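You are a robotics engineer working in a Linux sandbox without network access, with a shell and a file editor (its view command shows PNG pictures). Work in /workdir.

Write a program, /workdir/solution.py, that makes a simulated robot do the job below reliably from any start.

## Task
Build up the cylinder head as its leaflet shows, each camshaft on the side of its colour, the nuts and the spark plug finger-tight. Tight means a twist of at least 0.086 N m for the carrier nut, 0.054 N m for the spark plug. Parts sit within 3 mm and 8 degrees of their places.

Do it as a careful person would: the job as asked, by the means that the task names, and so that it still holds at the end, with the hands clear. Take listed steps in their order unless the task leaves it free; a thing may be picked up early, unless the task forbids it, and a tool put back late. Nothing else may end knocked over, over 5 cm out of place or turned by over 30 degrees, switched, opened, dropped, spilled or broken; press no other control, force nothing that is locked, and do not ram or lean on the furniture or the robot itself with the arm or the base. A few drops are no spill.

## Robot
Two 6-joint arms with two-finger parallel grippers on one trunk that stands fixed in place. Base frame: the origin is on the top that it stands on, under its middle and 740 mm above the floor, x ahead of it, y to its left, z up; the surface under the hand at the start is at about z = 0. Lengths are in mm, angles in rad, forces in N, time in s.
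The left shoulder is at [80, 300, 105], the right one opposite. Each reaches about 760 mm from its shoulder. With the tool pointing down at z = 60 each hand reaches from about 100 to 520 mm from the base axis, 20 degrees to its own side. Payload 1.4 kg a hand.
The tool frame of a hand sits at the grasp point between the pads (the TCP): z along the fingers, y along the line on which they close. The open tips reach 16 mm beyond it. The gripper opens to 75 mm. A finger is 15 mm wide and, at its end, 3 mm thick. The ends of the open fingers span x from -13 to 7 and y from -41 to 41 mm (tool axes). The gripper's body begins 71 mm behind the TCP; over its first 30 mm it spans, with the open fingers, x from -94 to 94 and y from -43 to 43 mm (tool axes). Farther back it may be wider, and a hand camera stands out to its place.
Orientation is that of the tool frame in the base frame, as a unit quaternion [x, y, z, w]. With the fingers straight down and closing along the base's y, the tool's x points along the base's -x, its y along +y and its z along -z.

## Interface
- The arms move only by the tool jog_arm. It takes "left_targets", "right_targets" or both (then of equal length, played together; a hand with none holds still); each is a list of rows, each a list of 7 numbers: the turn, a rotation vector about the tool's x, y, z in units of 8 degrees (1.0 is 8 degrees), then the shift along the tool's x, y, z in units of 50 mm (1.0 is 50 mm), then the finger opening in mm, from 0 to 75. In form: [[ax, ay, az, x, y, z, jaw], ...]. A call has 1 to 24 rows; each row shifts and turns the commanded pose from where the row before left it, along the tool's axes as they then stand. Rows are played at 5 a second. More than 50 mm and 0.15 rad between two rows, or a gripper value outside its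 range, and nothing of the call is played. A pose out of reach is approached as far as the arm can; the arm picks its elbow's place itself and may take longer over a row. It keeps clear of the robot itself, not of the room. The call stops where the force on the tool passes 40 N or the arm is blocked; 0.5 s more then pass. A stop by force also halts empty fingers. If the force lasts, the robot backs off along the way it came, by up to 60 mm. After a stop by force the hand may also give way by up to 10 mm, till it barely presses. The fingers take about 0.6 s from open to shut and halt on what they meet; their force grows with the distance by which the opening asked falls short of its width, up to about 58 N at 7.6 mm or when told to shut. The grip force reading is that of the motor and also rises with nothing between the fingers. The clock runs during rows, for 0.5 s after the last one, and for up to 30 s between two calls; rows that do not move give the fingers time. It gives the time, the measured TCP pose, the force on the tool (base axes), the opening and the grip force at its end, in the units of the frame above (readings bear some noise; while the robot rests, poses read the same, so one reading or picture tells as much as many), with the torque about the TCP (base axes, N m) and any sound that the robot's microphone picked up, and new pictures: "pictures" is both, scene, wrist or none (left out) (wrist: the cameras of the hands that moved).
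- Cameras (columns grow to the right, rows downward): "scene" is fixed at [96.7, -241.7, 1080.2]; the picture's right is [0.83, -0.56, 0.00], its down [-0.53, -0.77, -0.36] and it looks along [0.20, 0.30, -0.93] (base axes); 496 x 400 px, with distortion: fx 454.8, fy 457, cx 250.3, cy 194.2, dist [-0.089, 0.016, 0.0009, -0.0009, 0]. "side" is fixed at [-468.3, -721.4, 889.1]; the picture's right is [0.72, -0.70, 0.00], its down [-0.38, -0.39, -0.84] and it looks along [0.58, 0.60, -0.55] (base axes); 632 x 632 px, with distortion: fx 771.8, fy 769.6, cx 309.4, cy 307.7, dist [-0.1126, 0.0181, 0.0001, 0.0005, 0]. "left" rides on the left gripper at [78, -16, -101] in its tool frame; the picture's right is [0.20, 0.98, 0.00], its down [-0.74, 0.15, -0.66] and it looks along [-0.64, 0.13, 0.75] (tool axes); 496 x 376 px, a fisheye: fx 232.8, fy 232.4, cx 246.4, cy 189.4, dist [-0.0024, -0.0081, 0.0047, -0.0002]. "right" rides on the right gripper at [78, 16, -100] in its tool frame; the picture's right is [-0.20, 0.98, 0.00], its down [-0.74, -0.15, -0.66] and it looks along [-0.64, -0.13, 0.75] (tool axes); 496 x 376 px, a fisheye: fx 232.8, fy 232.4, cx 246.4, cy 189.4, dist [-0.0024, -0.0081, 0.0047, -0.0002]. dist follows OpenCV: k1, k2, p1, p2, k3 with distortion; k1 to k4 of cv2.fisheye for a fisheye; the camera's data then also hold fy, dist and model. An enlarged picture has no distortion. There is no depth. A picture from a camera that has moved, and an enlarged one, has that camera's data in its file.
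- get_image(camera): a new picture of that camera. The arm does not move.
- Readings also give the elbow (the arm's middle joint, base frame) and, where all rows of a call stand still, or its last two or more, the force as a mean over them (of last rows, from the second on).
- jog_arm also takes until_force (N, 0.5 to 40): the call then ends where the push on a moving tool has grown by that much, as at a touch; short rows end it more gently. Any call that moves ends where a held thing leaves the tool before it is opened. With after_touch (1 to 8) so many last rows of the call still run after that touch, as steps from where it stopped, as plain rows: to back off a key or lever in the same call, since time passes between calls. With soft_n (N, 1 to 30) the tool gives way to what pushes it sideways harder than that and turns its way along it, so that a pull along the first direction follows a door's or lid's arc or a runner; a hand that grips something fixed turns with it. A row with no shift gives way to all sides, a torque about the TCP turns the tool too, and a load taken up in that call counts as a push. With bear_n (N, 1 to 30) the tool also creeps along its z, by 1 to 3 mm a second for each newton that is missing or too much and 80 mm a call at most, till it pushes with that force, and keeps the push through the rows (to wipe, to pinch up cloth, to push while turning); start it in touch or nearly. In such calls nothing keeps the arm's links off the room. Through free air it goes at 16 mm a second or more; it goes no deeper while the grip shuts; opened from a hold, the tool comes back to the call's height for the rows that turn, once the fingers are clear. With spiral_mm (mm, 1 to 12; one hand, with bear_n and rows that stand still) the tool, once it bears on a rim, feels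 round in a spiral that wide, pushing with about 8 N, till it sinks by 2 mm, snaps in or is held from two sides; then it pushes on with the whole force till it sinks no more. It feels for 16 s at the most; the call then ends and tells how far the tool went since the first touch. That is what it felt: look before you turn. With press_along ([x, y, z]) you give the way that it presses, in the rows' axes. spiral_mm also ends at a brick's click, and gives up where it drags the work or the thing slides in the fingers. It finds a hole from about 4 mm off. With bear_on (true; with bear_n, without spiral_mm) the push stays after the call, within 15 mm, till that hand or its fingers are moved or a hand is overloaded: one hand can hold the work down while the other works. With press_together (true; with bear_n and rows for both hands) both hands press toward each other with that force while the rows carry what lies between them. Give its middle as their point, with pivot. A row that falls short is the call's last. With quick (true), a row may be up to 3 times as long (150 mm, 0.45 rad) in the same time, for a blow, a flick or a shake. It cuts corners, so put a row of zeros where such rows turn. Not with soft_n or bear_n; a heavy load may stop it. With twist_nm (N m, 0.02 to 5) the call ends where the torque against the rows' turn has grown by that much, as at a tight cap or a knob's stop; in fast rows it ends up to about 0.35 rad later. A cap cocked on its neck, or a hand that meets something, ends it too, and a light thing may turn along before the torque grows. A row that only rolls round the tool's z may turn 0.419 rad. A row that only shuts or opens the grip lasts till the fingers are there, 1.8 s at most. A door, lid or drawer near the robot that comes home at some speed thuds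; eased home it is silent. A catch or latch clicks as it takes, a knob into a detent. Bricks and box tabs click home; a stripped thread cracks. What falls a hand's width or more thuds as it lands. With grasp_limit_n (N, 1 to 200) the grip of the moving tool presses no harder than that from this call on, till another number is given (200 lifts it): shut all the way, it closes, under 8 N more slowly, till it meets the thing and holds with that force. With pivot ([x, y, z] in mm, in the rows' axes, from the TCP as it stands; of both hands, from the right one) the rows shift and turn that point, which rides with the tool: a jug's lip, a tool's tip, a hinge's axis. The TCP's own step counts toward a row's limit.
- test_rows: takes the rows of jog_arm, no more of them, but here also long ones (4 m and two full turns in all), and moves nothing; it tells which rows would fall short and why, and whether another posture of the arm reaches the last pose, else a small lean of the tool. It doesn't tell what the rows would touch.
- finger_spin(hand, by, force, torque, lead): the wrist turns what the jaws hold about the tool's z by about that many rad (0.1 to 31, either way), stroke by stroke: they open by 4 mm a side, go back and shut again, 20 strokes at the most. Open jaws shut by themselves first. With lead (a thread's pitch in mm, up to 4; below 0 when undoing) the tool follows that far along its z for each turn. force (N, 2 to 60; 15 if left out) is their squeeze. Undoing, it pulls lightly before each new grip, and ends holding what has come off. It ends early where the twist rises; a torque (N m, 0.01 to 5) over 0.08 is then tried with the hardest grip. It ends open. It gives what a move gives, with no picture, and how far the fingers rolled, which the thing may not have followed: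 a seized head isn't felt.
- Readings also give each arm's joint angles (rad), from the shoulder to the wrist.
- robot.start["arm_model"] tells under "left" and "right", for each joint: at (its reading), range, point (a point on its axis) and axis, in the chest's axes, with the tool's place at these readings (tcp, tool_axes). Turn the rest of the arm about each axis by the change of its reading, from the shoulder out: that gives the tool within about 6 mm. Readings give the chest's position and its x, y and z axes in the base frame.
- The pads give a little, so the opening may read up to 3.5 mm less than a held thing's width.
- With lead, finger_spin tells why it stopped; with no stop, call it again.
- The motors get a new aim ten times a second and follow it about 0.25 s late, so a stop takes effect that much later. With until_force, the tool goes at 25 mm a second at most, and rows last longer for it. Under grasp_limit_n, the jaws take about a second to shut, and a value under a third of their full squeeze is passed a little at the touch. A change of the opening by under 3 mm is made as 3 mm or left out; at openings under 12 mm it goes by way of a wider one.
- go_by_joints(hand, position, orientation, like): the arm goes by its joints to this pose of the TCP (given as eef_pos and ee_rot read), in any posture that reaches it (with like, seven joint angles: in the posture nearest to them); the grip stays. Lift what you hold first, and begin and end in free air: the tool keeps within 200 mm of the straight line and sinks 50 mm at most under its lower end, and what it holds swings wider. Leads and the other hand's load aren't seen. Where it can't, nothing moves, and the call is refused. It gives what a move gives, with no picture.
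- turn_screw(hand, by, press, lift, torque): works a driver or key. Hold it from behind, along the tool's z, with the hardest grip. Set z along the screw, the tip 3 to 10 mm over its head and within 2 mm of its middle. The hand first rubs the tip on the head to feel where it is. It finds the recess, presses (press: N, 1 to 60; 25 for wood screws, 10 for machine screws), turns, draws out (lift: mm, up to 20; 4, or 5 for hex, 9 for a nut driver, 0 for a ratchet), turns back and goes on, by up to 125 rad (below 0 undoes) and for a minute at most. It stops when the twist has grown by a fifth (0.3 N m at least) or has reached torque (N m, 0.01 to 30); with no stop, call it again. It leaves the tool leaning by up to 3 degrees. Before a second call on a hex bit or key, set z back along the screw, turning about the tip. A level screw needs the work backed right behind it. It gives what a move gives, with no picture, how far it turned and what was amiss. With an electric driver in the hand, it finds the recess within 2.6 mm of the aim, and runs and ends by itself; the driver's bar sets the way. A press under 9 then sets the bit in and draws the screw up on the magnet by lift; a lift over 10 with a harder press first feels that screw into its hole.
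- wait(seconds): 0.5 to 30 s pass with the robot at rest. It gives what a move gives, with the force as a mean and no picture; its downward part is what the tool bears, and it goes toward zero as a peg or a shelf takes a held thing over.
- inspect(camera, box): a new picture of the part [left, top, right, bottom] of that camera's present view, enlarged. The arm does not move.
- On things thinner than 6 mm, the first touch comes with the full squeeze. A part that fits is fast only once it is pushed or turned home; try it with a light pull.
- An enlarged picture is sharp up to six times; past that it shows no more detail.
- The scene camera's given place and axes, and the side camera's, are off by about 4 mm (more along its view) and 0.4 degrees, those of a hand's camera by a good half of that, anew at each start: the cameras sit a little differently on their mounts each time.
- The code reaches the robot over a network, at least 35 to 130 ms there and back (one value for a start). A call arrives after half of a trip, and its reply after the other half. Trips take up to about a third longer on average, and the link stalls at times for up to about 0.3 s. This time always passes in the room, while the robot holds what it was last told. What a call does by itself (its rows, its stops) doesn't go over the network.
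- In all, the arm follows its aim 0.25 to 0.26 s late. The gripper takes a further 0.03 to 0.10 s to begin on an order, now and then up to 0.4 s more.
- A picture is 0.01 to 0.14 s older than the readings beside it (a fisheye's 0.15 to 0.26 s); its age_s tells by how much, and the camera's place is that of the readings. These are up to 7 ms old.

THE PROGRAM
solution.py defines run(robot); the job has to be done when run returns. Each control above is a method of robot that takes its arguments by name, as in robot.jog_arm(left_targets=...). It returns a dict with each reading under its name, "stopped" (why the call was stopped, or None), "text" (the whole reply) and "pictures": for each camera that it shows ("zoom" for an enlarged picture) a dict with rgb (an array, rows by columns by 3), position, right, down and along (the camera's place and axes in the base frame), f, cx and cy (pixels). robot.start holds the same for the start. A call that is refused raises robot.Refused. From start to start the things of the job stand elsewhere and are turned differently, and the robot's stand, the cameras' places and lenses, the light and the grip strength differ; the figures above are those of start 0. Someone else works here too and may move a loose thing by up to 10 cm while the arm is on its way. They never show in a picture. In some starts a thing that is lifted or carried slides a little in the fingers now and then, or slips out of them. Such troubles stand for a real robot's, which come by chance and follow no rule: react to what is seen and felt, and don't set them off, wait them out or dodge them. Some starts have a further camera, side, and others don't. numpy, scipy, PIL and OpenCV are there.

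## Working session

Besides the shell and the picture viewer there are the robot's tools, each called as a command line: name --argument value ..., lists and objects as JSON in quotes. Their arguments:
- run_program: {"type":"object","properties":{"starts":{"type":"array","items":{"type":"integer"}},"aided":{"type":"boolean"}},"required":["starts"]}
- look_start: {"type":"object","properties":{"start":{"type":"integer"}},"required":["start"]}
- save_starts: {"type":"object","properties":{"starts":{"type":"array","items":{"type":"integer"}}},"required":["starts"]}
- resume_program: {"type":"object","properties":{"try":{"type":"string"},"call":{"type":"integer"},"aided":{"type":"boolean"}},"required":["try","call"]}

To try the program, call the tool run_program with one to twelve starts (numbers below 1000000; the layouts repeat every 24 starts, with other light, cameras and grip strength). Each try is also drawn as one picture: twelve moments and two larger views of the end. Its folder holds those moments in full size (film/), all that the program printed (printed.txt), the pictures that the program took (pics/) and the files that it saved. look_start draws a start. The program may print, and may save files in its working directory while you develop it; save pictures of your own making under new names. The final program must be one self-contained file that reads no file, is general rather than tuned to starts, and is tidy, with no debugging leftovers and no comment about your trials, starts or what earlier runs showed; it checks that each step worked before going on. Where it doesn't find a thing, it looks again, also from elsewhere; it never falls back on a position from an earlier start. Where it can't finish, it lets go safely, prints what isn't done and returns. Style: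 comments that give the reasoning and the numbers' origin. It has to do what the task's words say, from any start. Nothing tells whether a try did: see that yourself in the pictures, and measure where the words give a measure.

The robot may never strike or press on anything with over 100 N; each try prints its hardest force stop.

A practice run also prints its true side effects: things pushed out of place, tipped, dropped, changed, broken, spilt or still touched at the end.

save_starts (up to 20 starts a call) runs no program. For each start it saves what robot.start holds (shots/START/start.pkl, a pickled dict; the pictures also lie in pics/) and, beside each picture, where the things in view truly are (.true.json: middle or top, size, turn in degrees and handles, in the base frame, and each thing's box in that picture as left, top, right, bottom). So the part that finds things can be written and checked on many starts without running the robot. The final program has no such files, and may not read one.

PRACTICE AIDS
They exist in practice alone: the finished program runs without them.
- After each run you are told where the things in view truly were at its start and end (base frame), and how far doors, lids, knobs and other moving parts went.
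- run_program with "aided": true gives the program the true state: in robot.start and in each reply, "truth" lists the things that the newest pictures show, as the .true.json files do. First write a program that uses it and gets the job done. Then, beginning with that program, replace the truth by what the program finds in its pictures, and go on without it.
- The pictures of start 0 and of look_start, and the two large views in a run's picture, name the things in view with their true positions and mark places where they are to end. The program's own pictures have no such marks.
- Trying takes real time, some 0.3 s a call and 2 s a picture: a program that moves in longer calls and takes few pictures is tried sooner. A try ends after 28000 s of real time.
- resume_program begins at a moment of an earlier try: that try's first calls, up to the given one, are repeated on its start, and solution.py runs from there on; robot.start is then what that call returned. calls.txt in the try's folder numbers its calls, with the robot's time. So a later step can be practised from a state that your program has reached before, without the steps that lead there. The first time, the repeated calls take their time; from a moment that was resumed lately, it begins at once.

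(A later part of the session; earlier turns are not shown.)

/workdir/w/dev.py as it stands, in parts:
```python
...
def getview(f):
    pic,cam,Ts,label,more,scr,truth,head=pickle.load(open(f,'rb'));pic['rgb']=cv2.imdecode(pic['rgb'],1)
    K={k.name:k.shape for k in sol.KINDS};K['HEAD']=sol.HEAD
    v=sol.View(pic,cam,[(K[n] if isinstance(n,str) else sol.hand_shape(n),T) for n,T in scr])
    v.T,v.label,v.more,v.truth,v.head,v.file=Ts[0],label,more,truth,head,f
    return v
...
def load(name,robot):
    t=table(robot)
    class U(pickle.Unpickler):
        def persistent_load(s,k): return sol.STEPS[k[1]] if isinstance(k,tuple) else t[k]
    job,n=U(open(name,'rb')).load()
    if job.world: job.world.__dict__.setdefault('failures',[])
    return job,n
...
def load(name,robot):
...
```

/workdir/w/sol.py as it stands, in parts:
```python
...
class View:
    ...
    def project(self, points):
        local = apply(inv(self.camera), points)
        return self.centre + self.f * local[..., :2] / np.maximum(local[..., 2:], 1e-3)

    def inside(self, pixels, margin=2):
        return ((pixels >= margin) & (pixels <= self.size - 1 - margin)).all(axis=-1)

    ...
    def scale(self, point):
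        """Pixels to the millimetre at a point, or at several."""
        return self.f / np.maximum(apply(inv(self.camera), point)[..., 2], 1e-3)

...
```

run_program --starts '[12,13,14,15,16,17,18,19,20,21,22,23]' --aided true

```text
start 12: the program ran to its end; ended at 260 s after 136 calls; force stops 0; side effects: none; picture: runs/040_start12/film.png
truly, at the start (base frame, mm): blue inlet camshaft middle [483.0, 610.0, 34.0], turned -91.0 degrees; red exhaust camshaft middle [399.0, 611.0, 34.0], turned -91.0 degrees; bucket tappet middle [125.0, 532.0, 11.0], turned 146.0 degrees; bucket tappet middle [502.0, 411.0, 11.0], turned 85.0 degrees; bucket tappet middle [83.0, 592.0, 11.0], turned -175.0 degrees; bucket tappet middle [132.0, 329.0, 11.0], turned -2.0 degrees; dowel pin middle [270.0, 177.0, 12.0], turned 102.0 degrees; cam carrier middle [345.0, 244.0, 9.0], turned -80.0 degrees; dowel pin middle [486.0, 308.0, 12.0], turned -15.0 degrees; cam carrier middle [211.0, 435.0, 9.0], turned -178.0 degrees; carrier nut middle [230.0, 295.0, 6.0], turned 154.0 degrees; carrier nut middle [453.0, 229.0, 6.0], turned 103.0 degrees; carrier nut middle [206.0, 245.0, 6.0], turned 41.0 degrees; carrier nut middle [521.0, 306.0, 6.0], turned -176.0 degrees; spark plug middle [429.0, 108.0, 48.0], turned -95.0 degrees; gearbox mainshaft middle [365.0, -200.0, 104.0], turned -90.0 degrees
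truly, at the end (base frame, mm): blue inlet camshaft middle [483.0, 610.0, 34.0], turned -91.0 degrees; red exhaust camshaft middle [399.0, 611.0, 34.0], turned -91.0 degrees; bucket tappet middle [125.0, 532.0, 11.0], turned 146.0 degrees; bucket tappet middle [502.0, 411.0, 11.0], turned 85.0 degrees; bucket tappet middle [83.0, 592.0, 11.0], turned -175.0 degrees; bucket tappet middle [132.0, 329.0, 11.0], turned -2.0 degrees; dowel pin middle [270.0, 177.0, 12.0], turned 102.0 degrees; cam carrier middle [331.0, 381.0, 85.0], turned -171.0 degrees; dowel pin middle [486.0, 308.0, 12.0], turned -15.0 degrees; cam carrier middle [364.0, 328.0, 107.0], turned 90.0 degrees; carrier nut middle [230.0, 295.0, 6.0], turned 154.0 degrees; carrier nut middle [453.0, 229.0, 6.0], turned 103.0 degrees; carrier nut middle [206.0, 245.0, 6.0], turned 41.0 degrees; carrier nut middle [521.0, 306.0, 6.0], turned -176.0 degrees; spark plug middle [429.0, 108.0, 48.0], turned -95.0 degrees
IMPASSE 10 limit
END ok 1 calls 136 real 449 cpu 80

start 13: the program crashed; ended at 343 s after 194 calls; force stops 0; side effects: none; picture: runs/040_start13/film.png
truly, at the start (base frame, mm): blue inlet camshaft middle [464.0, 295.0, 34.0], turned -101.0 degrees; red exhaust camshaft middle [223.0, 330.0, 18.0], turned 102.0 degrees; bucket tappet middle [528.0, 168.0, 11.0], turned -43.0 degrees; bucket tappet middle [254.0, 253.0, 11.0], turned 73.0 degrees; bucket tappet middle [240.0, 157.0, 11.0], turned 52.0 degrees; bucket tappet middle [258.0, 38.0, 11.0], turned 101.0 degrees; dowel pin middle [478.0, 193.0, 12.0], turned 120.0 degrees; cam carrier middle [215.0, 17.0, 9.0], turned 2.0 degrees; dowel pin middle [377.0, 185.0, 12.0], turned 150.0 degrees;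 cam carrier middle [267.0, -124.0, 9.0], turned 118.0 degrees; carrier nut middle [520.0, 1.0, 6.0], turned 147.0 degrees; carrier nut middle [297.0, 215.0, 6.0], turned -35.0 degrees; carrier nut middle [510.0, 73.0, 6.0], turned -112.0 degrees; carrier nut middle [192.0, 219.0, 6.0], turned -53.0 degrees; spark plug middle [391.0, -181.0, 48.0], turned -97.0 degrees; large golden gear middle [377.0, -285.0, 19.0], turned -90.0 degrees
truly, at the end (base frame, mm): blue inlet camshaft middle [464.0, 295.0, 34.0], turned -101.0 degrees; red exhaust camshaft middle [223.0, 330.0, 18.0], turned 102.0 degrees; bucket tappet middle [528.0, 168.0, 11.0], turned -43.0 degrees; bucket tappet middle [254.0, 253.0, 11.0], turned 73.0 degrees; bucket tappet middle [240.0, 157.0, 11.0], turned 52.0 degrees; bucket tappet middle [258.0, 38.0, 11.0], turned 101.0 degrees; dowel pin middle [478.0, 193.0, 12.0], turned 120.0 degrees; cam carrier middle [365.0, 133.0, 107.0], turned 90.0 degrees; dowel pin middle [377.0, 185.0, 12.0], turned 150.0 degrees; cam carrier middle [311.0, -199.0, 12.0], turned 118.0 degrees; carrier nut middle [520.0, 1.0, 6.0], turned 147.0 degrees; carrier nut middle [297.0, 215.0, 6.0], turned -35.0 degrees; carrier nut middle [510.0, 73.0, 6.0], turned -112.0 degrees; carrier nut middle [192.0, 219.0, 6.0], turned -53.0 degrees; spark plug middle [391.0, -181.0, 48.0], turned -96.0 degrees; camshaft rest middle [421.0, 295.0, 16.0], turned -101.0 degrees
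IMPASSE 9 limit
Traceback (most recent call last):
  File "solution.py", line 3, in run
    def run(robot): dev.main(robot,only=(9,10),drop={'carrier':(25,400)},keep=('find','part'),limit=22)
                    ~~~~~~~~^^^^^^^^^^^^^^^^^^^^^^^^^^^^^^^^^^^^^^^^^^^^^^^^^^^^^^^^^^^^^^^^^^^^^^^^^^^
  File "/workdir/w/dev.py", line 147, in main
    if steps==15: log('LEAVE',job.persist(job.leave,4))
                              ~~~~~~~~~~~^^^^^^^^^^^^^
  File "/workdir/w/sol.py", line 2607, in persist
    if move():
       ~~~~^^
  File "/workdir/w/sol.py", line 2629, in leave
    self.park()
    ~~~~~~~~~^^
  File "/workdir/w/sol.py", line 2080, in park
    arm.follow(route(arm, np.r_[arm.q[0], TUCKED[1:]], self.world.space()))
               ~~~~~^^^^^^^^^^^^^^^^^^^^^^^^^^^^^^^^^^^^^^^^^^^^^^^^^^^^^^
  File "/workdir/w/sol.py", line 1164, in route
    if arm.allowed(rows[1:] or [goal]):
       ~~~~~~~~~~~^^^^^^^^^^^^^^^^^^^^
  File "/workdir/w/sol.py", line 877, in allowed
    return "every row" in self.robot.test_rows(**{self.name + "_targets": rows})["text"]
                          ~~~~~~~~~~~~~~~~~~~~^^^^^^^^^^^^^^^^^^^^^^^^^^^^^^^^^^
  File "/workdir/w/dev.py", line 12, in call
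    if _D.get('at') and s.n-_D['at']>LIMIT and name=='test_rows' and not J[0].arm.part: _D['at']=0;raise sol.Impasse('limit')
                                                                                                   ^^^^^^^^^^^^^^^^^^^^^^^^^^
sol.Impasse: limit

start 14: the program crashed; ended at 322 s after 192 calls; force stops 0; side effects: none; picture: runs/040_start14/film.png
truly, at the start (base frame, mm): blue inlet camshaft middle [479.0, 290.0, 34.0], turned -85.0 degrees; red exhaust camshaft middle [215.0, 167.0, 18.0], turned -160.0 degrees; bucket tappet middle [257.0, 341.0, 11.0], turned 47.0 degrees; bucket tappet middle [524.0, 80.0, 11.0], turned 171.0 degrees; bucket tappet middle [316.0, 299.0, 11.0], turned -76.0 degrees; bucket tappet middle [262.0, 251.0, 11.0], turned 137.0 degrees; dowel pin middle [494.0, 169.0, 12.0], turned -53.0 degrees; cam carrier middle [165.0, 33.0, 9.0], turned 86.0 degrees; dowel pin middle [258.0, -92.0, 12.0], turned 146.0 degrees; cam carrier middle [462.0, -210.0, 9.0], turned 98.0 degrees; carrier nut middle [158.0, -195.0, 6.0], turned -52.0 degrees; carrier nut middle [327.0, -57.0, 6.0], turned -141.0 degrees; carrier nut middle [306.0, -98.0, 6.0], turned 168.0 degrees; carrier nut middle [375.0, -43.0, 6.0], turned 114.0 degrees; spark plug middle [450.0, -131.0, 48.0], turned -110.0 degrees; large golden gear middle [377.0, -285.0, 19.0], turned -90.0 degrees
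truly, at the end (base frame, mm): blue inlet camshaft middle [479.0, 290.0, 34.0], turned -85.0 degrees; red exhaust camshaft middle [215.0, 167.0, 18.0], turned -160.0 degrees; bucket tappet middle [257.0, 341.0, 11.0], turned 47.0 degrees; bucket tappet middle [524.0, 80.0, 11.0], turned 171.0 degrees; bucket tappet middle [316.0, 299.0, 11.0], turned -76.0 degrees; bucket tappet middle [262.0, 251.0, 11.0], turned 137.0 degrees; dowel pin middle [494.0, 169.0, 12.0], turned -53.0 degrees; cam carrier middle [366.0, 132.0, 107.0], turned -90.0 degrees; dowel pin middle [258.0, -92.0, 12.0], turned 146.0 degrees; cam carrier middle [365.0, 28.0, 107.0], turned 90.0 degrees; carrier nut middle [158.0, -195.0, 6.0], turned -52.0 degrees; carrier nut middle [329.0, -58.0, 6.0], turned -142.0 degrees; carrier nut middle [306.0, -98.0, 6.0], turned 168.0 degrees; carrier nut middle [375.0, -43.0, 6.0], turned 114.0 degrees; spark plug middle [450.0, -131.0, 48.0], turned -110.0 degrees; camshaft rest middle [438.0, 278.0, 16.0], turned -85.0 degrees
Traceback (most recent call last):
  File "solution.py", line 3, in run
    def run(robot): dev.main(robot,only=(9,10),drop={'carrier':(25,400)},keep=('find','part'),limit=22)
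                    ~~~~~~~~^^^^^^^^^^^^^^^^^^^^^^^^^^^^^^^^^^^^^^^^^^^^^^^^^^^^^^^^^^^^^^^^^^^^^^^^^^^
  File "/workdir/w/dev.py", line 147, in main
    if steps==15: log('LEAVE',job.persist(job.leave,4))
                              ~~~~~~~~~~~^^^^^^^^^^^^^
  File "/workdir/w/sol.py", line 2607, in persist
    if move():
       ~~~~^^
  File "/workdir/w/sol.py", line 2629, in leave
    self.park()
    ~~~~~~~~~^^
  File "/workdir/w/sol.py", line 2080, in park
    arm.follow(route(arm, np.r_[arm.q[0], TUCKED[1:]], self.world.space()))
               ~~~~~^^^^^^^^^^^^^^^^^^^^^^^^^^^^^^^^^^^^^^^^^^^^^^^^^^^^^^
  File "/workdir/w/sol.py", line 1164, in route
    if arm.allowed(rows[1:] or [goal]):
       ~~~~~~~~~~~^^^^^^^^^^^^^^^^^^^^
  File "/workdir/w/sol.py", line 877, in allowed
    return "every row" in self.robot.test_rows(**{self.name + "_targets": rows})["text"]
                          ~~~~~~~~~~~~~~~~~~~~^^^^^^^^^^^^^^^^^^^^^^^^^^^^^^^^^^
  File "/workdir/w/dev.py", line 12, in call
    if _D.get('at') and s.n-_D['at']>LIMIT and name=='test_rows' and not J[0].arm.part: _D['at']=0;raise sol.Impasse('limit')
                                                                                                   ^^^^^^^^^^^^^^^^^^^^^^^^^^
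sol.Impasse: limit

start 15: the program ran to its end; ended at 1294 s after 763 calls; force stops 0; side effects: none; picture: runs/040_start15/film.png
truly, at the start (base frame, mm): blue inlet camshaft middle [447.0, 353.0, 34.0], turned -87.0 degrees; red exhaust camshaft middle [131.0, 102.0, 18.0], turned 2.0 degrees; bucket tappet middle [524.0, 374.0, 11.0], turned -137.0 degrees; bucket tappet middle [235.0, 109.0, 11.0], turned 104.0 degrees; bucket tappet middle [248.0, 253.0, 11.0], turned -3.0 degrees; bucket tappet middle [518.0, 131.0, 11.0], turned 63.0 degrees; dowel pin middle [313.0, -96.0, 12.0], turned -133.0 degrees; cam carrier middle [440.0, -22.0, 9.0], turned 88.0 degrees; dowel pin middle [498.0, 91.0, 12.0], turned -116.0 degrees; cam carrier middle [138.0, -101.0, 9.0], turned -140.0 degrees; carrier nut middle [260.0, -71.0, 6.0], turned -55.0 degrees; carrier nut middle [232.0, 171.0, 6.0], turned 69.0 degrees; carrier nut middle [301.0, -37.0, 6.0], turned 106.0 degrees; carrier nut middle [330.0, -145.0, 6.0], turned 50.0 degrees; spark plug middle [469.0, -147.0, 48.0], turned -92.0 degrees; double sliding gear middle [370.0, -330.0, 29.0], turned -90.0 degrees
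truly, at the end (base frame, mm): blue inlet camshaft middle [447.0, 353.0, 34.0], turned -87.0 degrees; red exhaust camshaft middle [131.0, 102.0, 18.0], turned 2.0 degrees; bucket tappet middle [524.0, 374.0, 11.0], turned -137.0 degrees; bucket tappet middle [235.0, 109.0, 11.0], turned 104.0 degrees; bucket tappet middle [248.0, 253.0, 11.0], turned -3.0 degrees; bucket tappet middle [518.0, 131.0, 11.0], turned 63.0 degrees; dowel pin middle [290.0, -173.0, 5.0], turned 80.0 degrees; cam carrier middle [360.0, -139.0, 9.0], turned 178.0 degrees; dowel pin middle [498.0, 91.0, 12.0], turned -116.0 degrees; cam carrier middle [364.0, 78.0, 107.0], turned -90.0 degrees; carrier nut middle [260.0, -71.0, 6.0], turned -55.0 degrees; carrier nut middle [232.0, 171.0, 6.0], turned 69.0 degrees; carrier nut middle [301.0, -37.0, 6.0], turned 106.0 degrees; carrier nut middle [336.0, -156.0, 6.0], turned 81.0 degrees; spark plug middle [469.0, -147.0, 48.0], turned -92.0 degrees
IMPASSE 10 a carrier could not be fitted (no hand can take the carrier where it lies)
END ok 1 calls 763 real 1425 cpu 441

start 16: the program ran to its end; ended at 2039 s after 1077 calls; force stops 0; side effects: none; picture: runs/040_start16/film.png
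truly, at the start (base frame, mm): blue inlet camshaft middle [470.0, 258.0, 34.0], turned -118.0 degrees; red exhaust camshaft middle [192.0, 76.0, 18.0], turned -56.0 degrees; bucket tappet middle [516.0, 12.0, 11.0], turned 135.0 degrees; bucket tappet middle [227.0, 288.0, 11.0], turned 89.0 degrees; bucket tappet middle [202.0, 349.0, 11.0], turned 27.0 degrees; bucket tappet middle [195.0, 198.0, 11.0], turned 121.0 degrees; dowel pin middle [369.0, -201.0, 12.0], turned -114.0 degrees; cam carrier middle [328.0, -65.0, 9.0], turned 95.0 degrees; dowel pin middle [206.0, -30.0, 12.0], turned 170.0 degrees; cam carrier middle [299.0, -147.0, 9.0], turned -75.0 degrees; carrier nut middle [87.0, -31.0, 6.0], turned -72.0 degrees; carrier nut middle [217.0, -82.0, 6.0], turned -160.0 degrees; carrier nut middle [124.0, -80.0, 6.0], turned -115.0 degrees; carrier nut middle [174.0, -162.0, 6.0], turned -79.0 degrees; spark plug middle [462.0, -149.0, 48.0], turned -89.0 degrees; large golden gear middle [377.0, -285.0, 19.0], turned -90.0 degrees
truly, at the end (base frame, mm): blue inlet camshaft middle [470.0, 258.0, 34.0], turned -118.0 degrees; red exhaust camshaft middle [192.0, 76.0, 18.0], turned -56.0 degrees; bucket tappet middle [516.0, 12.0, 11.0], turned 135.0 degrees; bucket tappet middle [227.0, 288.0, 11.0], turned 89.0 degrees; bucket tappet middle [202.0, 349.0, 11.0], turned 27.0 degrees; bucket tappet middle [195.0, 198.0, 11.0], turned 121.0 degrees; dowel pin middle [367.0, -198.0, 5.0], turned 154.0 degrees; cam carrier middle [324.0, -213.0, 9.0], turned 0.0 degrees; dowel pin middle [206.0, -30.0, 12.0], turned 170.0 degrees; cam carrier middle [366.0, 27.0, 107.0], turned -90.0 degrees; carrier nut middle [87.0, -31.0, 6.0], turned -72.0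 degrees; carrier nut middle [217.0, -82.0, 6.0], turned -160.0 degrees; carrier nut middle [124.0, -80.0, 6.0], turned -115.0 degrees; carrier nut middle [174.0, -162.0, 6.0], turned -79.0 degrees; spark plug middle [462.0, -149.0, 48.0], turned -89.0 degrees
IMPASSE 10 a carrier could not be fitted (no hand can take the carrier where it lies)
END ok 1 calls 1077 real 1710 cpu 513

start 17: the program ran to its end; ended at 2071 s after 1194 calls; force stops 0; side effects: none; picture: runs/040_start17/film.png
truly, at the start (base frame, mm): blue inlet camshaft middle [424.0, 604.0, 34.0], turned -93.0 degrees; red exhaust camshaft middle [340.0, 609.0, 34.0], turned -93.0 degrees; bucket tappet middle [493.0, 499.0, 11.0], turned -158.0 degrees; bucket tappet middle [292.0, 208.0, 11.0], turned 75.0 degrees; bucket tappet middle [123.0, 559.0, 11.0], turned -126.0 degrees; bucket tappet middle [327.0, 483.0, 11.0], turned 76.0 degrees; dowel pin middle [201.0, 347.0, 12.0], turned 29.0 degrees; cam carrier middle [188.0, 432.0, 9.0], turned 95.0 degrees; cam carrier middle [399.0, 218.0, 9.0], turned -38.0 degrees; carrier nut middle [191.0, 127.0, 6.0], turned -124.0 degrees; carrier nut middle [280.0, 253.0, 6.0], turned 82.0 degrees; carrier nut middle [503.0, 340.0, 6.0], turned 0.0 degrees; carrier nut middle [257.0, 368.0, 6.0], turned 50.0 degrees; spark plug middle [499.0, 208.0, 48.0], turned -88.0 degrees; gearbox mainshaft middle [365.0, -200.0, 104.0], turned -90.0 degrees; black gear middle [377.0, -415.0, 19.0], turned -90.0 degrees
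truly, at the end (base frame, mm): blue inlet camshaft middle [424.0, 604.0, 34.0], turned -93.0 degrees; red exhaust camshaft middle [340.0, 609.0, 34.0], turned -93.0 degrees; bucket tappet middle [493.0, 499.0, 11.0], turned -158.0 degrees; bucket tappet middle [281.0, 214.0, 11.0], turned 82.0 degrees; bucket tappet middle [123.0, 559.0, 11.0], turned -126.0 degrees; bucket tappet middle [327.0, 483.0, 11.0], turned 76.0 degrees; dowel pin middle [201.0, 347.0, 12.0], turned 29.0 degrees; cam carrier middle [365.0, 329.0, 107.0], turned 90.0 degrees; cam carrier middle [356.0, 241.0, 9.0], turned -147.0 degrees; carrier nut middle [191.0, 127.0, 6.0], turned -124.0 degrees; carrier nut middle [280.0, 253.0, 6.0], turned 82.0 degrees; carrier nut middle [503.0, 340.0, 6.0], turned 0.0 degrees; carrier nut middle [257.0, 368.0, 6.0], turned 50.0 degrees; spark plug middle [499.0, 208.0, 48.0], turned -88.0 degrees; end cover middle [295.0, -560.0, 14.0], turned -90.0 degrees
IMPASSE 10 a carrier could not be fitted (the carrier is not where it was)
END ok 1 calls 1194 real 1989 cpu 740

start 18: the program crashed; ended at 513 s after 216 calls; force stops 0; side effects: none; picture: runs/040_start18/film.png
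truly, at the start (base frame, mm): blue inlet camshaft middle [482.0, 602.0, 34.0], turned -102.0 degrees; red exhaust camshaft middle [163.0, 531.0, 18.0], turned 144.0 degrees; bucket tappet middle [502.0, 453.0, 11.0], turned -160.0 degrees; bucket tappet middle [228.0, 287.0, 11.0], turned 170.0 degrees; bucket tappet middle [95.0, 626.0, 11.0], turned 138.0 degrees; bucket tappet middle [261.0, 576.0, 11.0], turned 112.0 degrees; dowel pin middle [476.0, 335.0, 12.0], turned 96.0 degrees; cam carrier middle [150.0, 291.0, 9.0], turned -169.0 degrees; dowel pin middle [235.0, 358.0, 12.0], turned -42.0 degrees; cam carrier middle [361.0, 169.0, 9.0], turned 75.0 degrees; carrier nut middle [339.0, 225.0, 6.0], turned -27.0 degrees; carrier nut middle [543.0, 86.0, 6.0], turned 119.0 degrees; carrier nut middle [275.0, 238.0, 6.0], turned -129.0 degrees; carrier nut middle [196.0, 130.0, 6.0], turned -102.0 degrees; spark plug middle [487.0, 206.0, 48.0], turned -103.0 degrees; pin stand middle [496.0, 243.0, 12.0], turned -103.0 degrees
truly, at the end (base frame, mm): blue inlet camshaft middle [482.0, 602.0, 34.0], turned -102.0 degrees; red exhaust camshaft middle [163.0, 531.0, 18.0], turned 144.0 degrees; bucket tappet middle [502.0, 453.0, 11.0], turned -160.0 degrees; bucket tappet middle [228.0, 287.0, 11.0], turned 170.0 degrees; bucket tappet middle [95.0, 626.0, 11.0], turned 138.0 degrees; bucket tappet middle [261.0, 576.0, 11.0], turned 112.0 degrees; dowel pin middle [476.0, 335.0, 12.0], turned 96.0 degrees; cam carrier middle [150.0, 291.0, 9.0], turned -169.0 degrees; dowel pin middle [235.0, 358.0, 12.0], turned -42.0 degrees; cam carrier middle [365.0, 432.0, 107.0], turned 90.0 degrees; carrier nut middle [334.0, 231.0, 6.0], turned -57.0 degrees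; carrier nut middle [543.0, 86.0, 6.0], turned 119.0 degrees; carrier nut middle [275.0, 238.0, 6.0], turned -129.0 degrees; carrier nut middle [196.0, 130.0, 6.0], turned -102.0 degrees; spark plug middle [487.0, 206.0, 48.0], turned -103.0 degrees; camshaft rest middle [440.0, 603.0, 16.0], turned -102.0 degrees
IMPASSE 9 limit
Traceback (most recent call last):
  File "solution.py", line 3, in run
    def run(robot): dev.main(robot,only=(9,10),drop={'carrier':(25,400)},keep=('find','part'),limit=22)
                    ~~~~~~~~^^^^^^^^^^^^^^^^^^^^^^^^^^^^^^^^^^^^^^^^^^^^^^^^^^^^^^^^^^^^^^^^^^^^^^^^^^^
  File "/workdir/w/dev.py", line 147, in main
    if steps==15: log('LEAVE',job.persist(job.leave,4))
                              ~~~~~~~~~~~^^^^^^^^^^^^^
  File "/workdir/w/sol.py", line 2607, in persist
    if move():
       ~~~~^^
  File "/workdir/w/sol.py", line 2629, in leave
    self.park()
    ~~~~~~~~~^^
  File "/workdir/w/sol.py", line 2080, in park
    arm.follow(route(arm, np.r_[arm.q[0], TUCKED[1:]], self.world.space()))
               ~~~~~^^^^^^^^^^^^^^^^^^^^^^^^^^^^^^^^^^^^^^^^^^^^^^^^^^^^^^
  File "/workdir/w/sol.py", line 1164, in route
    if arm.allowed(rows[1:] or [goal]):
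       ~~~~~~~~~~~^^^^^^^^^^^^^^^^^^^^
  File "/workdir/w/sol.py", line 877, in allowed
    return "every row" in self.robot.test_rows(**{self.name + "_targets": rows})["text"]
                          ~~~~~~~~~~~~~~~~~~~~^^^^^^^^^^^^^^^^^^^^^^^^^^^^^^^^^^
  File "/workdir/w/dev.py", line 12, in call
    if _D.get('at') and s.n-_D['at']>LIMIT and name=='test_rows' and not J[0].arm.part: _D['at']=0;raise sol.Impasse('limit')
                                                                                                   ^^^^^^^^^^^^^^^^^^^^^^^^^^
sol.Impasse: limit

start 19: the program ran to its end; ended at 627 s after 380 calls; force stops 0; side effects: none; picture: runs/040_start19/film.png
truly, at the start (base frame, mm): blue inlet camshaft middle [501.0, 315.0, 34.0], turned -100.0 degrees; red exhaust camshaft middle [418.0, 329.0, 34.0], turned -100.0 degrees; bucket tappet middle [296.0, 349.0, 11.0], turned 22.0 degrees; bucket tappet middle [297.0, 277.0, 11.0], turned -111.0 degrees; bucket tappet middle [143.0, 234.0, 11.0], turned 122.0 degrees; bucket tappet middle [514.0, 155.0, 11.0], turned 176.0 degrees; dowel pin middle [226.0, 218.0, 12.0], turned 6.0 degrees; cam carrier middle [241.0, 23.0, 9.0], turned 61.0 degrees; dowel pin middle [596.0, -104.0, 12.0], turned -17.0 degrees; cam carrier middle [316.0, -72.0, 9.0], turned -115.0 degrees; carrier nut middle [410.0, -26.0, 6.0], turned 134.0 degrees; carrier nut middle [202.0, 182.0, 6.0], turned 24.0 degrees; carrier nut middle [438.0, -122.0, 6.0], turned -73.0 degrees; carrier nut middle [485.0, 80.0, 6.0], turned 117.0 degrees; spark plug middle [511.0, -59.0, 48.0], turned -90.0 degrees; double sliding gear middle [370.0, -330.0, 29.0], turned -90.0 degrees
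truly, at the end (base frame, mm): blue inlet camshaft middle [501.0, 315.0, 34.0], turned -100.0 degrees; red exhaust camshaft middle [418.0, 329.0, 34.0], turned -100.0 degrees; bucket tappet middle [296.0, 349.0, 11.0], turned 22.0 degrees; bucket tappet middle [297.0, 277.0, 11.0], turned -111.0 degrees; bucket tappet middle [143.0, 234.0, 11.0], turned 122.0 degrees; bucket tappet middle [514.0, 155.0, 11.0], turned 176.0 degrees; dowel pin middle [226.0, 218.0, 12.0], turned 6.0 degrees; cam carrier middle [365.0, 79.0, 107.0], turned 90.0 degrees; dowel pin middle [596.0, -104.0, 12.0], turned -17.0 degrees; cam carrier middle [190.0, -3.0, 9.0], turned 90.0 degrees; carrier nut middle [410.0, -26.0, 6.0], turned 134.0 degrees; carrier nut middle [202.0, 182.0, 6.0], turned 24.0 degrees; carrier nut middle [438.0, -122.0, 6.0], turned -73.0 degrees; carrier nut middle [485.0, 80.0, 6.0], turned 117.0 degrees; spark plug middle [511.0, -59.0, 48.0], turned -90.0 degrees
IMPASSE 9 limit
IMPASSE 10 limit
END ok 0 calls 380 real 823 cpu 155

start 20: the program crashed; ended at 263 s after 164 calls; force stops 0; side effects: none; picture: runs/040_start20/film.png
truly, at the start (base frame, mm): blue inlet camshaft middle [408.0, 588.0, 34.0], turned -93.0 degrees; red exhaust camshaft middle [324.0, 591.0, 34.0], turned -93.0 degrees; bucket tappet middle [149.0, 650.0, 11.0], turned -118.0 degrees; bucket tappet middle [166.0, 573.0, 11.0], turned 164.0 degrees; bucket tappet middle [262.0, 511.0, 11.0], turned 74.0 degrees; bucket tappet middle [231.0, 404.0, 11.0], turned 39.0 degrees; dowel pin middle [474.0, 118.0, 12.0], turned -26.0 degrees; cam carrier middle [524.0, 415.0, 9.0], turned -10.0 degrees; dowel pin middle [435.0, 166.0, 12.0], turned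 126.0 degrees; cam carrier middle [204.0, 222.0, 9.0], turned 37.0 degrees; carrier nut middle [326.0, 86.0, 6.0], turned 93.0 degrees; carrier nut middle [327.0, 203.0, 6.0], turned 101.0 degrees; carrier nut middle [438.0, 222.0, 6.0], turned -146.0 degrees; carrier nut middle [296.0, 131.0, 6.0], turned -21.0 degrees; spark plug middle [498.0, 178.0, 48.0], turned -90.0 degrees; gearbox mainshaft middle [365.0, -200.0, 104.0], turned -90.0 degrees
truly, at the end (base frame, mm): blue inlet camshaft middle [408.0, 588.0, 34.0], turned -93.0 degrees; red exhaust camshaft middle [324.0, 591.0, 34.0], turned -93.0 degrees; bucket tappet middle [149.0, 650.0, 11.0], turned -118.0 degrees; bucket tappet middle [166.0, 573.0, 11.0], turned 164.0 degrees; bucket tappet middle [262.0, 511.0, 11.0], turned 74.0 degrees; bucket tappet middle [231.0, 404.0, 11.0], turned 39.0 degrees; dowel pin middle [474.0, 118.0, 12.0], turned -26.0 degrees; cam carrier middle [365.0, 431.0, 107.0], turned 90.0 degrees; dowel pin middle [435.0, 166.0, 12.0], turned 126.0 degrees; cam carrier middle [364.0, 328.0, 107.0], turned 90.0 degrees; carrier nut middle [326.0, 86.0, 6.0], turned 93.0 degrees; carrier nut middle [327.0, 203.0, 6.0], turned 101.0 degrees; carrier nut middle [438.0, 222.0, 6.0], turned -146.0 degrees; carrier nut middle [296.0, 131.0, 6.0], turned -21.0 degrees; spark plug middle [498.0, 178.0, 48.0], turned -89.0 degrees; camshaft rest middle [365.0, 582.0, 16.0], turned -93.0 degrees
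Traceback (most recent call last):
  File "solution.py", line 3, in run
    def run(robot): dev.main(robot,only=(9,10),drop={'carrier':(25,400)},keep=('find','part'),limit=22)
                    ~~~~~~~~^^^^^^^^^^^^^^^^^^^^^^^^^^^^^^^^^^^^^^^^^^^^^^^^^^^^^^^^^^^^^^^^^^^^^^^^^^^
  File "/workdir/w/dev.py", line 147, in main
    if steps==15: log('LEAVE',job.persist(job.leave,4))
                              ~~~~~~~~~~~^^^^^^^^^^^^^
  File "/workdir/w/sol.py", line 2607, in persist
    if move():
       ~~~~^^
  File "/workdir/w/sol.py", line 2629, in leave
    self.park()
    ~~~~~~~~~^^
  File "/workdir/w/sol.py", line 2080, in park
    arm.follow(route(arm, np.r_[arm.q[0], TUCKED[1:]], self.world.space()))
               ~~~~~^^^^^^^^^^^^^^^^^^^^^^^^^^^^^^^^^^^^^^^^^^^^^^^^^^^^^^
  File "/workdir/w/sol.py", line 1164, in route
    if arm.allowed(rows[1:] or [goal]):
       ~~~~~~~~~~~^^^^^^^^^^^^^^^^^^^^
  File "/workdir/w/sol.py", line 877, in allowed
    return "every row" in self.robot.test_rows(**{self.name + "_targets": rows})["text"]
                          ~~~~~~~~~~~~~~~~~~~~^^^^^^^^^^^^^^^^^^^^^^^^^^^^^^^^^^
  File "/workdir/w/dev.py", line 12, in call
    if _D.get('at') and s.n-_D['at']>LIMIT and name=='test_rows' and not J[0].arm.part: _D['at']=0;raise sol.Impasse('limit')
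                                                                                                   ^^^^^^^^^^^^^^^^^^^^^^^^^^
sol.Impasse: limit

start 21: the program ran to its end; ended at 704 s after 431 calls; force stops 0; side effects: none; picture: runs/040_start21/film.png
truly, at the start (base frame, mm): blue inlet camshaft middle [442.0, 257.0, 34.0], turned -91.0 degrees; red exhaust camshaft middle [358.0, 259.0, 34.0], turned -91.0 degrees; bucket tappet middle [275.0, 210.0, 11.0], turned -5.0 degrees; bucket tappet middle [298.0, 269.0, 11.0], turned -54.0 degrees; bucket tappet middle [193.0, 77.0, 11.0], turned -95.0 degrees; bucket tappet middle [528.0, 92.0, 11.0], turned 93.0 degrees; dowel pin middle [602.0, -164.0, 12.0], turned 31.0 degrees; cam carrier middle [473.0, -8.0, 9.0], turned -25.0 degrees; dowel pin middle [130.0, -20.0, 12.0], turned -30.0 degrees; cam carrier middle [335.0, -112.0, 9.0], turned 60.0 degrees; carrier nut middle [536.0, -243.0, 6.0], turned -76.0 degrees; carrier nut middle [538.0, 36.0, 6.0], turned -79.0 degrees; carrier nut middle [79.0, -99.0, 6.0], turned 159.0 degrees; carrier nut middle [299.0, -181.0, 6.0], turned 15.0 degrees; spark plug middle [502.0, -192.0, 48.0], turned -93.0 degrees; large golden gear middle [377.0, -285.0, 19.0], turned -90.0 degrees
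truly, at the end (base frame, mm): blue inlet camshaft middle [442.0, 257.0, 34.0], turned -91.0 degrees; red exhaust camshaft middle [358.0, 259.0, 34.0], turned -91.0 degrees; bucket tappet middle [275.0, 210.0, 11.0], turned -5.0 degrees; bucket tappet middle [298.0, 269.0, 11.0], turned -54.0 degrees; bucket tappet middle [193.0, 77.0, 11.0], turned -95.0 degrees; bucket tappet middle [528.0, 92.0, 11.0], turned 93.0 degrees; dowel pin middle [602.0, -164.0, 12.0], turned 31.0 degrees; cam carrier middle [365.0, 28.0, 107.0], turned -90.0 degrees; dowel pin middle [130.0, -20.0, 12.0], turned -30.0 degrees; cam carrier middle [250.0, 87.0, 9.0], turned -83.0 degrees; carrier nut middle [536.0, -243.0, 6.0], turned -76.0 degrees; carrier nut middle [538.0, 36.0, 6.0], turned -79.0 degrees; carrier nut middle [79.0, -99.0, 6.0], turned 159.0 degrees; carrier nut middle [299.0, -181.0, 6.0], turned 15.0 degrees; spark plug middle [502.0, -192.0, 48.0], turned -93.0 degrees
IMPASSE 9 limit
IMPASSE 10 limit
END ok 0 calls 431 real 761 cpu 110

start 22: the program crashed; ended at 446 s after 281 calls; force stops 0; side effects: none; picture: runs/040_start22/film.png
truly, at the start (base frame, mm): blue inlet camshaft middle [222.0, 107.0, 23.0], turned 2.0 degrees; red exhaust camshaft middle [428.0, 309.0, 34.0], turned -86.0 degrees; bucket tappet middle [503.0, 94.0, 11.0], turned 148.0 degrees; bucket tappet middle [246.0, 201.0, 11.0], turned 28.0 degrees; bucket tappet middle [197.0, 317.0, 11.0], turned -35.0 degrees; bucket tappet middle [139.0, 7.0, 11.0], turned 49.0 degrees; dowel pin middle [417.0, -140.0, 12.0], turned -156.0 degrees; cam carrier middle [354.0, -56.0, 9.0], turned -99.0 degrees; dowel pin middle [515.0, 15.0, 12.0], turned -34.0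 degrees; cam carrier middle [279.0, -129.0, 9.0], turned 75.0 degrees; carrier nut middle [243.0, -25.0, 6.0], turned -154.0 degrees; carrier nut middle [168.0, -99.0, 6.0], turned 97.0 degrees; carrier nut middle [256.0, -187.0, 6.0], turned -99.0 degrees; carrier nut middle [130.0, 194.0, 6.0], turned 24.0 degrees; spark plug middle [483.0, -118.0, 48.0], turned -107.0 degrees; large golden gear middle [377.0, -285.0, 19.0], turned -90.0 degrees
truly, at the end (base frame, mm): blue inlet camshaft middle [222.0, 107.0, 23.0], turned 2.0 degrees; red exhaust camshaft middle [428.0, 309.0, 34.0], turned -86.0 degrees; bucket tappet middle [503.0, 94.0, 11.0], turned 148.0 degrees; bucket tappet middle [246.0, 201.0, 11.0], turned 28.0 degrees; bucket tappet middle [197.0, 317.0, 11.0], turned -35.0 degrees; bucket tappet middle [139.0, 7.0, 11.0], turned 49.0 degrees; dowel pin middle [417.0, -140.0, 12.0], turned -156.0 degrees; cam carrier middle [365.0, 28.0, 107.0], turned -90.0 degrees; dowel pin middle [515.0, 15.0, 12.0], turned -34.0 degrees; cam carrier middle [365.0, 132.0, 107.0], turned 90.0 degrees; carrier nut middle [243.0, -25.0, 6.0], turned -154.0 degrees; carrier nut middle [168.0, -99.0, 6.0], turned 97.0 degrees; carrier nut middle [256.0, -187.0, 6.0], turned -99.0 degrees; carrier nut middle [130.0, 194.0, 6.0], turned 24.0 degrees; spark plug middle [483.0, -118.0, 48.0], turned -107.0 degrees; camshaft rest middle [470.0, 304.0, 16.0], turned -86.0 degrees
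IMPASSE 9 limit
Traceback (most recent call last):
  File "solution.py", line 3, in run
    def run(robot): dev.main(robot,only=(9,10),drop={'carrier':(25,400)},keep=('find','part'),limit=22)
                    ~~~~~~~~^^^^^^^^^^^^^^^^^^^^^^^^^^^^^^^^^^^^^^^^^^^^^^^^^^^^^^^^^^^^^^^^^^^^^^^^^^^
  File "/workdir/w/dev.py", line 147, in main
    if steps==15: log('LEAVE',job.persist(job.leave,4))
                              ~~~~~~~~~~~^^^^^^^^^^^^^
  File "/workdir/w/sol.py", line 2607, in persist
    if move():
       ~~~~^^
  File "/workdir/w/sol.py", line 2629, in leave
    self.park()
    ~~~~~~~~~^^
  File "/workdir/w/sol.py", line 2080, in park
    arm.follow(route(arm, np.r_[arm.q[0], TUCKED[1:]], self.world.space()))
               ~~~~~^^^^^^^^^^^^^^^^^^^^^^^^^^^^^^^^^^^^^^^^^^^^^^^^^^^^^^
  File "/workdir/w/sol.py", line 1164, in route
    if arm.allowed(rows[1:] or [goal]):
       ~~~~~~~~~~~^^^^^^^^^^^^^^^^^^^^
  File "/workdir/w/sol.py", line 877, in allowed
    return "every row" in self.robot.test_rows(**{self.name + "_targets": rows})["text"]
                          ~~~~~~~~~~~~~~~~~~~~^^^^^^^^^^^^^^^^^^^^^^^^^^^^^^^^^^
  File "/workdir/w/dev.py", line 12, in call
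    if _D.get('at') and s.n-_D['at']>LIMIT and name=='test_rows' and not J[0].arm.part: _D['at']=0;raise sol.Impasse('limit')
                                                                                                   ^^^^^^^^^^^^^^^^^^^^^^^^^^
sol.Impasse: limit

start 23: the program ran to its end; ended at 1975 s after 983 calls; force stops 0; side effects: none; picture: runs/040_start23/film.png
truly, at the start (base frame, mm): blue inlet camshaft middle [462.0, 292.0, 34.0], turned -92.0 degrees; red exhaust camshaft middle [221.0, 126.0, 23.0], turned 10.0 degrees; bucket tappet middle [178.0, 46.0, 11.0], turned 0.0 degrees; bucket tappet middle [394.0, -32.0, 11.0], turned 103.0 degrees; bucket tappet middle [289.0, 192.0, 11.0], turned 3.0 degrees; bucket tappet middle [201.0, 237.0, 11.0], turned -75.0 degrees; dowel pin middle [402.0, -189.0, 12.0], turned 160.0 degrees; cam carrier middle [140.0, -29.0, 9.0], turned 112.0 degrees; dowel pin middle [210.0, -133.0, 12.0], turned -146.0 degrees; cam carrier middle [381.0, -103.0, 9.0], turned 63.0 degrees; carrier nut middle [219.0, 34.0, 6.0], turned 45.0 degrees; carrier nut middle [274.0, -136.0, 6.0], turned 2.0 degrees; carrier nut middle [102.0, -105.0, 6.0], turned -45.0 degrees; carrier nut middle [203.0, 191.0, 6.0], turned 85.0 degrees; spark plug middle [490.0, -161.0, 48.0], turned -94.0 degrees; large golden gear middle [377.0, -285.0, 19.0], turned -90.0 degrees
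truly, at the end (base frame, mm): blue inlet camshaft middle [462.0, 292.0, 34.0], turned -92.0 degrees; red exhaust camshaft middle [221.0, 126.0, 23.0], turned 10.0 degrees; bucket tappet middle [178.0, 46.0, 11.0], turned 0.0 degrees; bucket tappet middle [394.0, -32.0, 11.0], turned 103.0 degrees; bucket tappet middle [289.0, 192.0, 11.0], turned 3.0 degrees; bucket tappet middle [201.0, 237.0, 11.0], turned -75.0 degrees; dowel pin middle [402.0, -189.0, 12.0], turned 160.0 degrees; cam carrier middle [364.0, 28.0, 107.0], turned -90.0 degrees; dowel pin middle [210.0, -133.0, 12.0], turned -146.0 degrees; cam carrier middle [366.0, -157.0, 9.0], turned 12.0 degrees; carrier nut middle [219.0, 34.0, 6.0], turned 45.0 degrees; carrier nut middle [274.0, -136.0, 6.0], turned 2.0 degrees; carrier nut middle [102.0, -105.0, 6.0], turned -45.0 degrees; carrier nut middle [203.0, 191.0, 6.0], turned 85.0 degrees; spark plug middle [490.0, -161.0, 48.0], turned -94.0 degrees
IMPASSE 10 no carrier is to be found
END ok 1 calls 983 real 1605 cpu 443
```

```bash
cd /workdir/w; for d in ../runs/040_*; do echo -n "$(basename $d | cut -c10-): "; awk '/INJECT/{$1="";$2="";printf "\n  DROP%s ",substr($0,15)} /TRUEC/{n=$1;$1="";$2="";printf "%s:%s ",n,$0} /IMPASSE/{printf "IMP "} /deliver seat/{printf "seat "} END{print ""}' $d/log.txt | sed -E 's/ +/ /g' | cut -c1-250; done
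```

```text
12: seat 
 DROP9) [336.99 239.55 36.13] 56: [350.0, 243.0, 9.0] -78.00 0 56: [211.0, 435.0, 9.0] -178.00 0 seat 89: [364.0, 328.0, 107.0] 90.00 0 seat 
 DROP10) [341.41 239.59 35.32] 111: [331.0, 381.0, 85.0] -171.00 90 IMP 
13: seat 
 DROP9) [209.82 24.36 38.66] 75: [219.0, 12.0, 9.0] -14.00 0 75: [267.0, -124.0, 9.0] 118.00 0 seat 98: [308.0, -193.0, 9.0] 112.00 0 IMP seat 
 DROP10) [301.75 -188.42 42.02] 134: [311.0, -199.0, 12.0] 118.00 80 seat 191: [365.0, 133.0, 107.0] 90.00 0 
14: seat 
 DROP9) [167.23 33.9 40.31] 74: [238.0, -29.0, 9.0] -128.00 180 74: [462.0, -210.0, 9.0] 98.00 0 seat 119: [365.0, 28.0, 107.0] 90.00 0 seat 
 DROP10) [240.24 -26.23 37.71] 150: [241.0, -35.0, 9.0] -105.00 180 seat 189: [366.0, 132.0, 107.0] -90.00 180 
15: seat 
 DROP9) [437.14 -21.83 38.13] 84: [360.0, -139.0, 9.0] 178.00 90 84: [138.0, -101.0, 9.0] -140.00 0 seat 137: [364.0, 78.0, 107.0] -90.00 0 IMP 
16: seat 
 DROP9) [318.58 -57.9 37.21] 76: [324.0, -213.0, 9.0] 0.00 90 76: [299.0, -148.0, 9.0] -75.00 0 97: [299.0, -150.0, 9.0] -75.00 0 seat 118: [366.0, 27.0, 107.0] -90.00 0 IMP 
17: seat 
 DROP9) [395.03 216.39 30.59] 52: [188.0, 432.0, 9.0] 95.00 0 52: [356.0, 241.0, 9.0] -147.00 90 seat 92: [365.0, 329.0, 107.0] 90.00 0 IMP 
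18: seat 
 DROP9) [368.25 163.6 34.02] 106: [150.0, 291.0, 9.0] -169.00 0 106: [363.0, 180.0, 9.0] 76.00 0 IMP seat 
 DROP10) [367.06 174.87 31.42] 169: [366.0, 199.0, 9.0] 64.00 0 seat 213: [365.0, 432.0, 107.0] 90.00 0 
19: seat 
 DROP9) [361.58 84.47 146.25] 86: [365.0, 79.0, 107.0] 90.00 0 86: [316.0, -72.0, 9.0] -115.00 0 98: [316.0, -71.0, 9.0] -115.00 0 seat seat seat seat seat 251: [204.0, -7.0, 9.0] -120.00 0 IMP seat 
 DROP10) [200.15 1.23 38.94] 354: [190.0, -3.0, 9.0] 90.00 90 IMP 
20: seat 
 DROP9) [530.32 398.49 41. ] 53: [523.0, 414.0, 9.0] -10.00 0 53: [204.0, 222.0, 9.0] 37.00 0 67: [204.0, 222.0, 11.0] 37.00 15 seat 103: [364.0, 328.0, 107.0] 90.00 0 seat 
 DROP10) [529.34 399.19 37.1 ] 125: [529.0, 335.0, 9.0] -178.00 180 seat 161: [365.0, 431.0, 107.0] 90.00 180 
21: seat 
 DROP9) [357.33 19.15 152.29] 139: [365.0, 28.0, 107.0] -90.00 0 139: [335.0, -112.0, 9.0] 60.00 0 seat seat seat seat seat 354: [167.0, 139.0, 9.0] 60.00 0 IMP seat 
 DROP10) [160.4 134.53 29.65] 406: [250.0, 87.0, 9.0] -83.00 90 IMP 
22: seat 
 DROP9) [353.8 27.42 152.14] 86: [365.0, 28.0, 107.0] -90.00 0 86: [279.0, -129.0, 9.0] 75.00 0 seat seat seat seat seat 194: [288.0, 263.0, 9.0] 30.00 0 IMP seat 
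 DROP10) [354.58 130.92 124.83] seat 278: [365.0, 132.0, 107.0] 90.00 0 
23: seat 
 DROP9) [376.04 -103.18 36.41] 116: [140.0, -29.0, 9.0] 112.00 0 116: [366.0, -157.0, 9.0] 12.00 90 130: [140.0, -30.0, 9.0] 112.00 0 seat 163: [364.0, 28.0, 107.0] -90.00 0 IMP 
```

```bash
cd /workdir/w; R=../runs; ls $R/040_start14/dbg | sed -n '1,200p' | awk -F_ '$1>140 && $1<192' | grep jpg | tr '\n' ' '; echo; ls $R/040_start17/dbg | grep jpg | awk -F_ '$1>92 && $1<135' | tr '\n' ' '; echo; grep -E "^(1[5-9][0-9]) " $R/040_start14/log.txt | grep -E "part|held|found" | cut -c1-120
```

```text
0145_held.jpg 0155_find.jpg 0159_part.jpg 0161_part.jpg 0169_held.jpg 0172_head.jpg 0173_held.jpg 0178_head.jpg 0191_head.jpg 
0094_head.jpg 0095_part.jpg 0099_find.jpg 0103_find.jpg 0107_find.jpg 0112_find.jpg 0116_find.jpg 0120_find.jpg 
155  found carrier  [248. -36. 9.] 0.69
159    part 0.73 [-1.19 -0.9 2.63] [-0.06 -0.14 0.03] | T [-124. -115. 9.] off [1.2 1.3 -2.6] tilt 180/0
161    part 0.77 [0.71 0.4 -0.09] [-0.02 0.03 0.23] | T [-124. -115. 9.] off [0.5 0.9 0.1] tilt 180/0
169    held 0.69 0.50 16.40 [-0.3 -0.19 -0.38 -0.12 0.25 0.44] | T [-123. -115. 27.] off [2. 1.4 -0.9] tilt 180/1
173    held 0.65 0.66 16.40 [0.02 -0.02 -0.04 0.12 0.02 -0.04] | T [-1. 53. 162.] off [1.6 0.5 -0.2] tilt 179/0
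192    part 0.78 [-0.45 -1.23 -0.09] [-1.59 0.37 -0.33] | T [1. 52. 107.] off [1.4 0. -1.1] tilt 180/2
```

```bash
cd /workdir/w; ./P <<'EOF'
import cv2
R='/workdir/runs/'
ims=[]
for f in ('040_start14/dbg/0161','040_start14/dbg/0159','040_start14/dbg/0192'):
    v=dev.getview(R+f+'.pkl');ims.append(v.rgb)
# side views
import camtest
for run in ('040_start17','040_start23','040_start15'):
    best=None
    for f in sorted(glob.glob(R+run+'/dbg/*.pkl')):
        d=pickle.load(open(f,'rb'));t=d[6];t=t['things'] if isinstance(t,dict) else t
        c=[x for x in t if 'cam carrier' in x['name'] and x['tilt']==90]
        if not c: continue
        v=dev.getview(f);p=np.array(c[0]['centre'])
        if v.inside(v.project(p),110) and (best is None or v.scale(p)>best[0]): best=(v.scale(p),v,p)
    s,v,p=best;x,y=v.project(p).astype(int);r=int(min(85*s,x,y,v.size[0]-x,v.size[1]-y));print(v.file,s)
    ims.append(v.rgb[y-r:y+r,x-r:x+r])
ims=[cv2.resize(i,(520,520),interpolation=cv2.INTER_CUBIC) for i in ims]
cv2.imwrite('/tmp/m.png',np.vstack([np.hstack(ims[:3]),np.hstack(ims[3:])])[...,::-1])
EOF
```

```text
/workdir/runs/040_start17/dbg/1096.pkl 2.534310375427067
/workdir/runs/040_start23/dbg/0553.pkl 2.252857802203314
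/workdir/runs/040_start15/dbg/0525.pkl 1.2754806268854733
```

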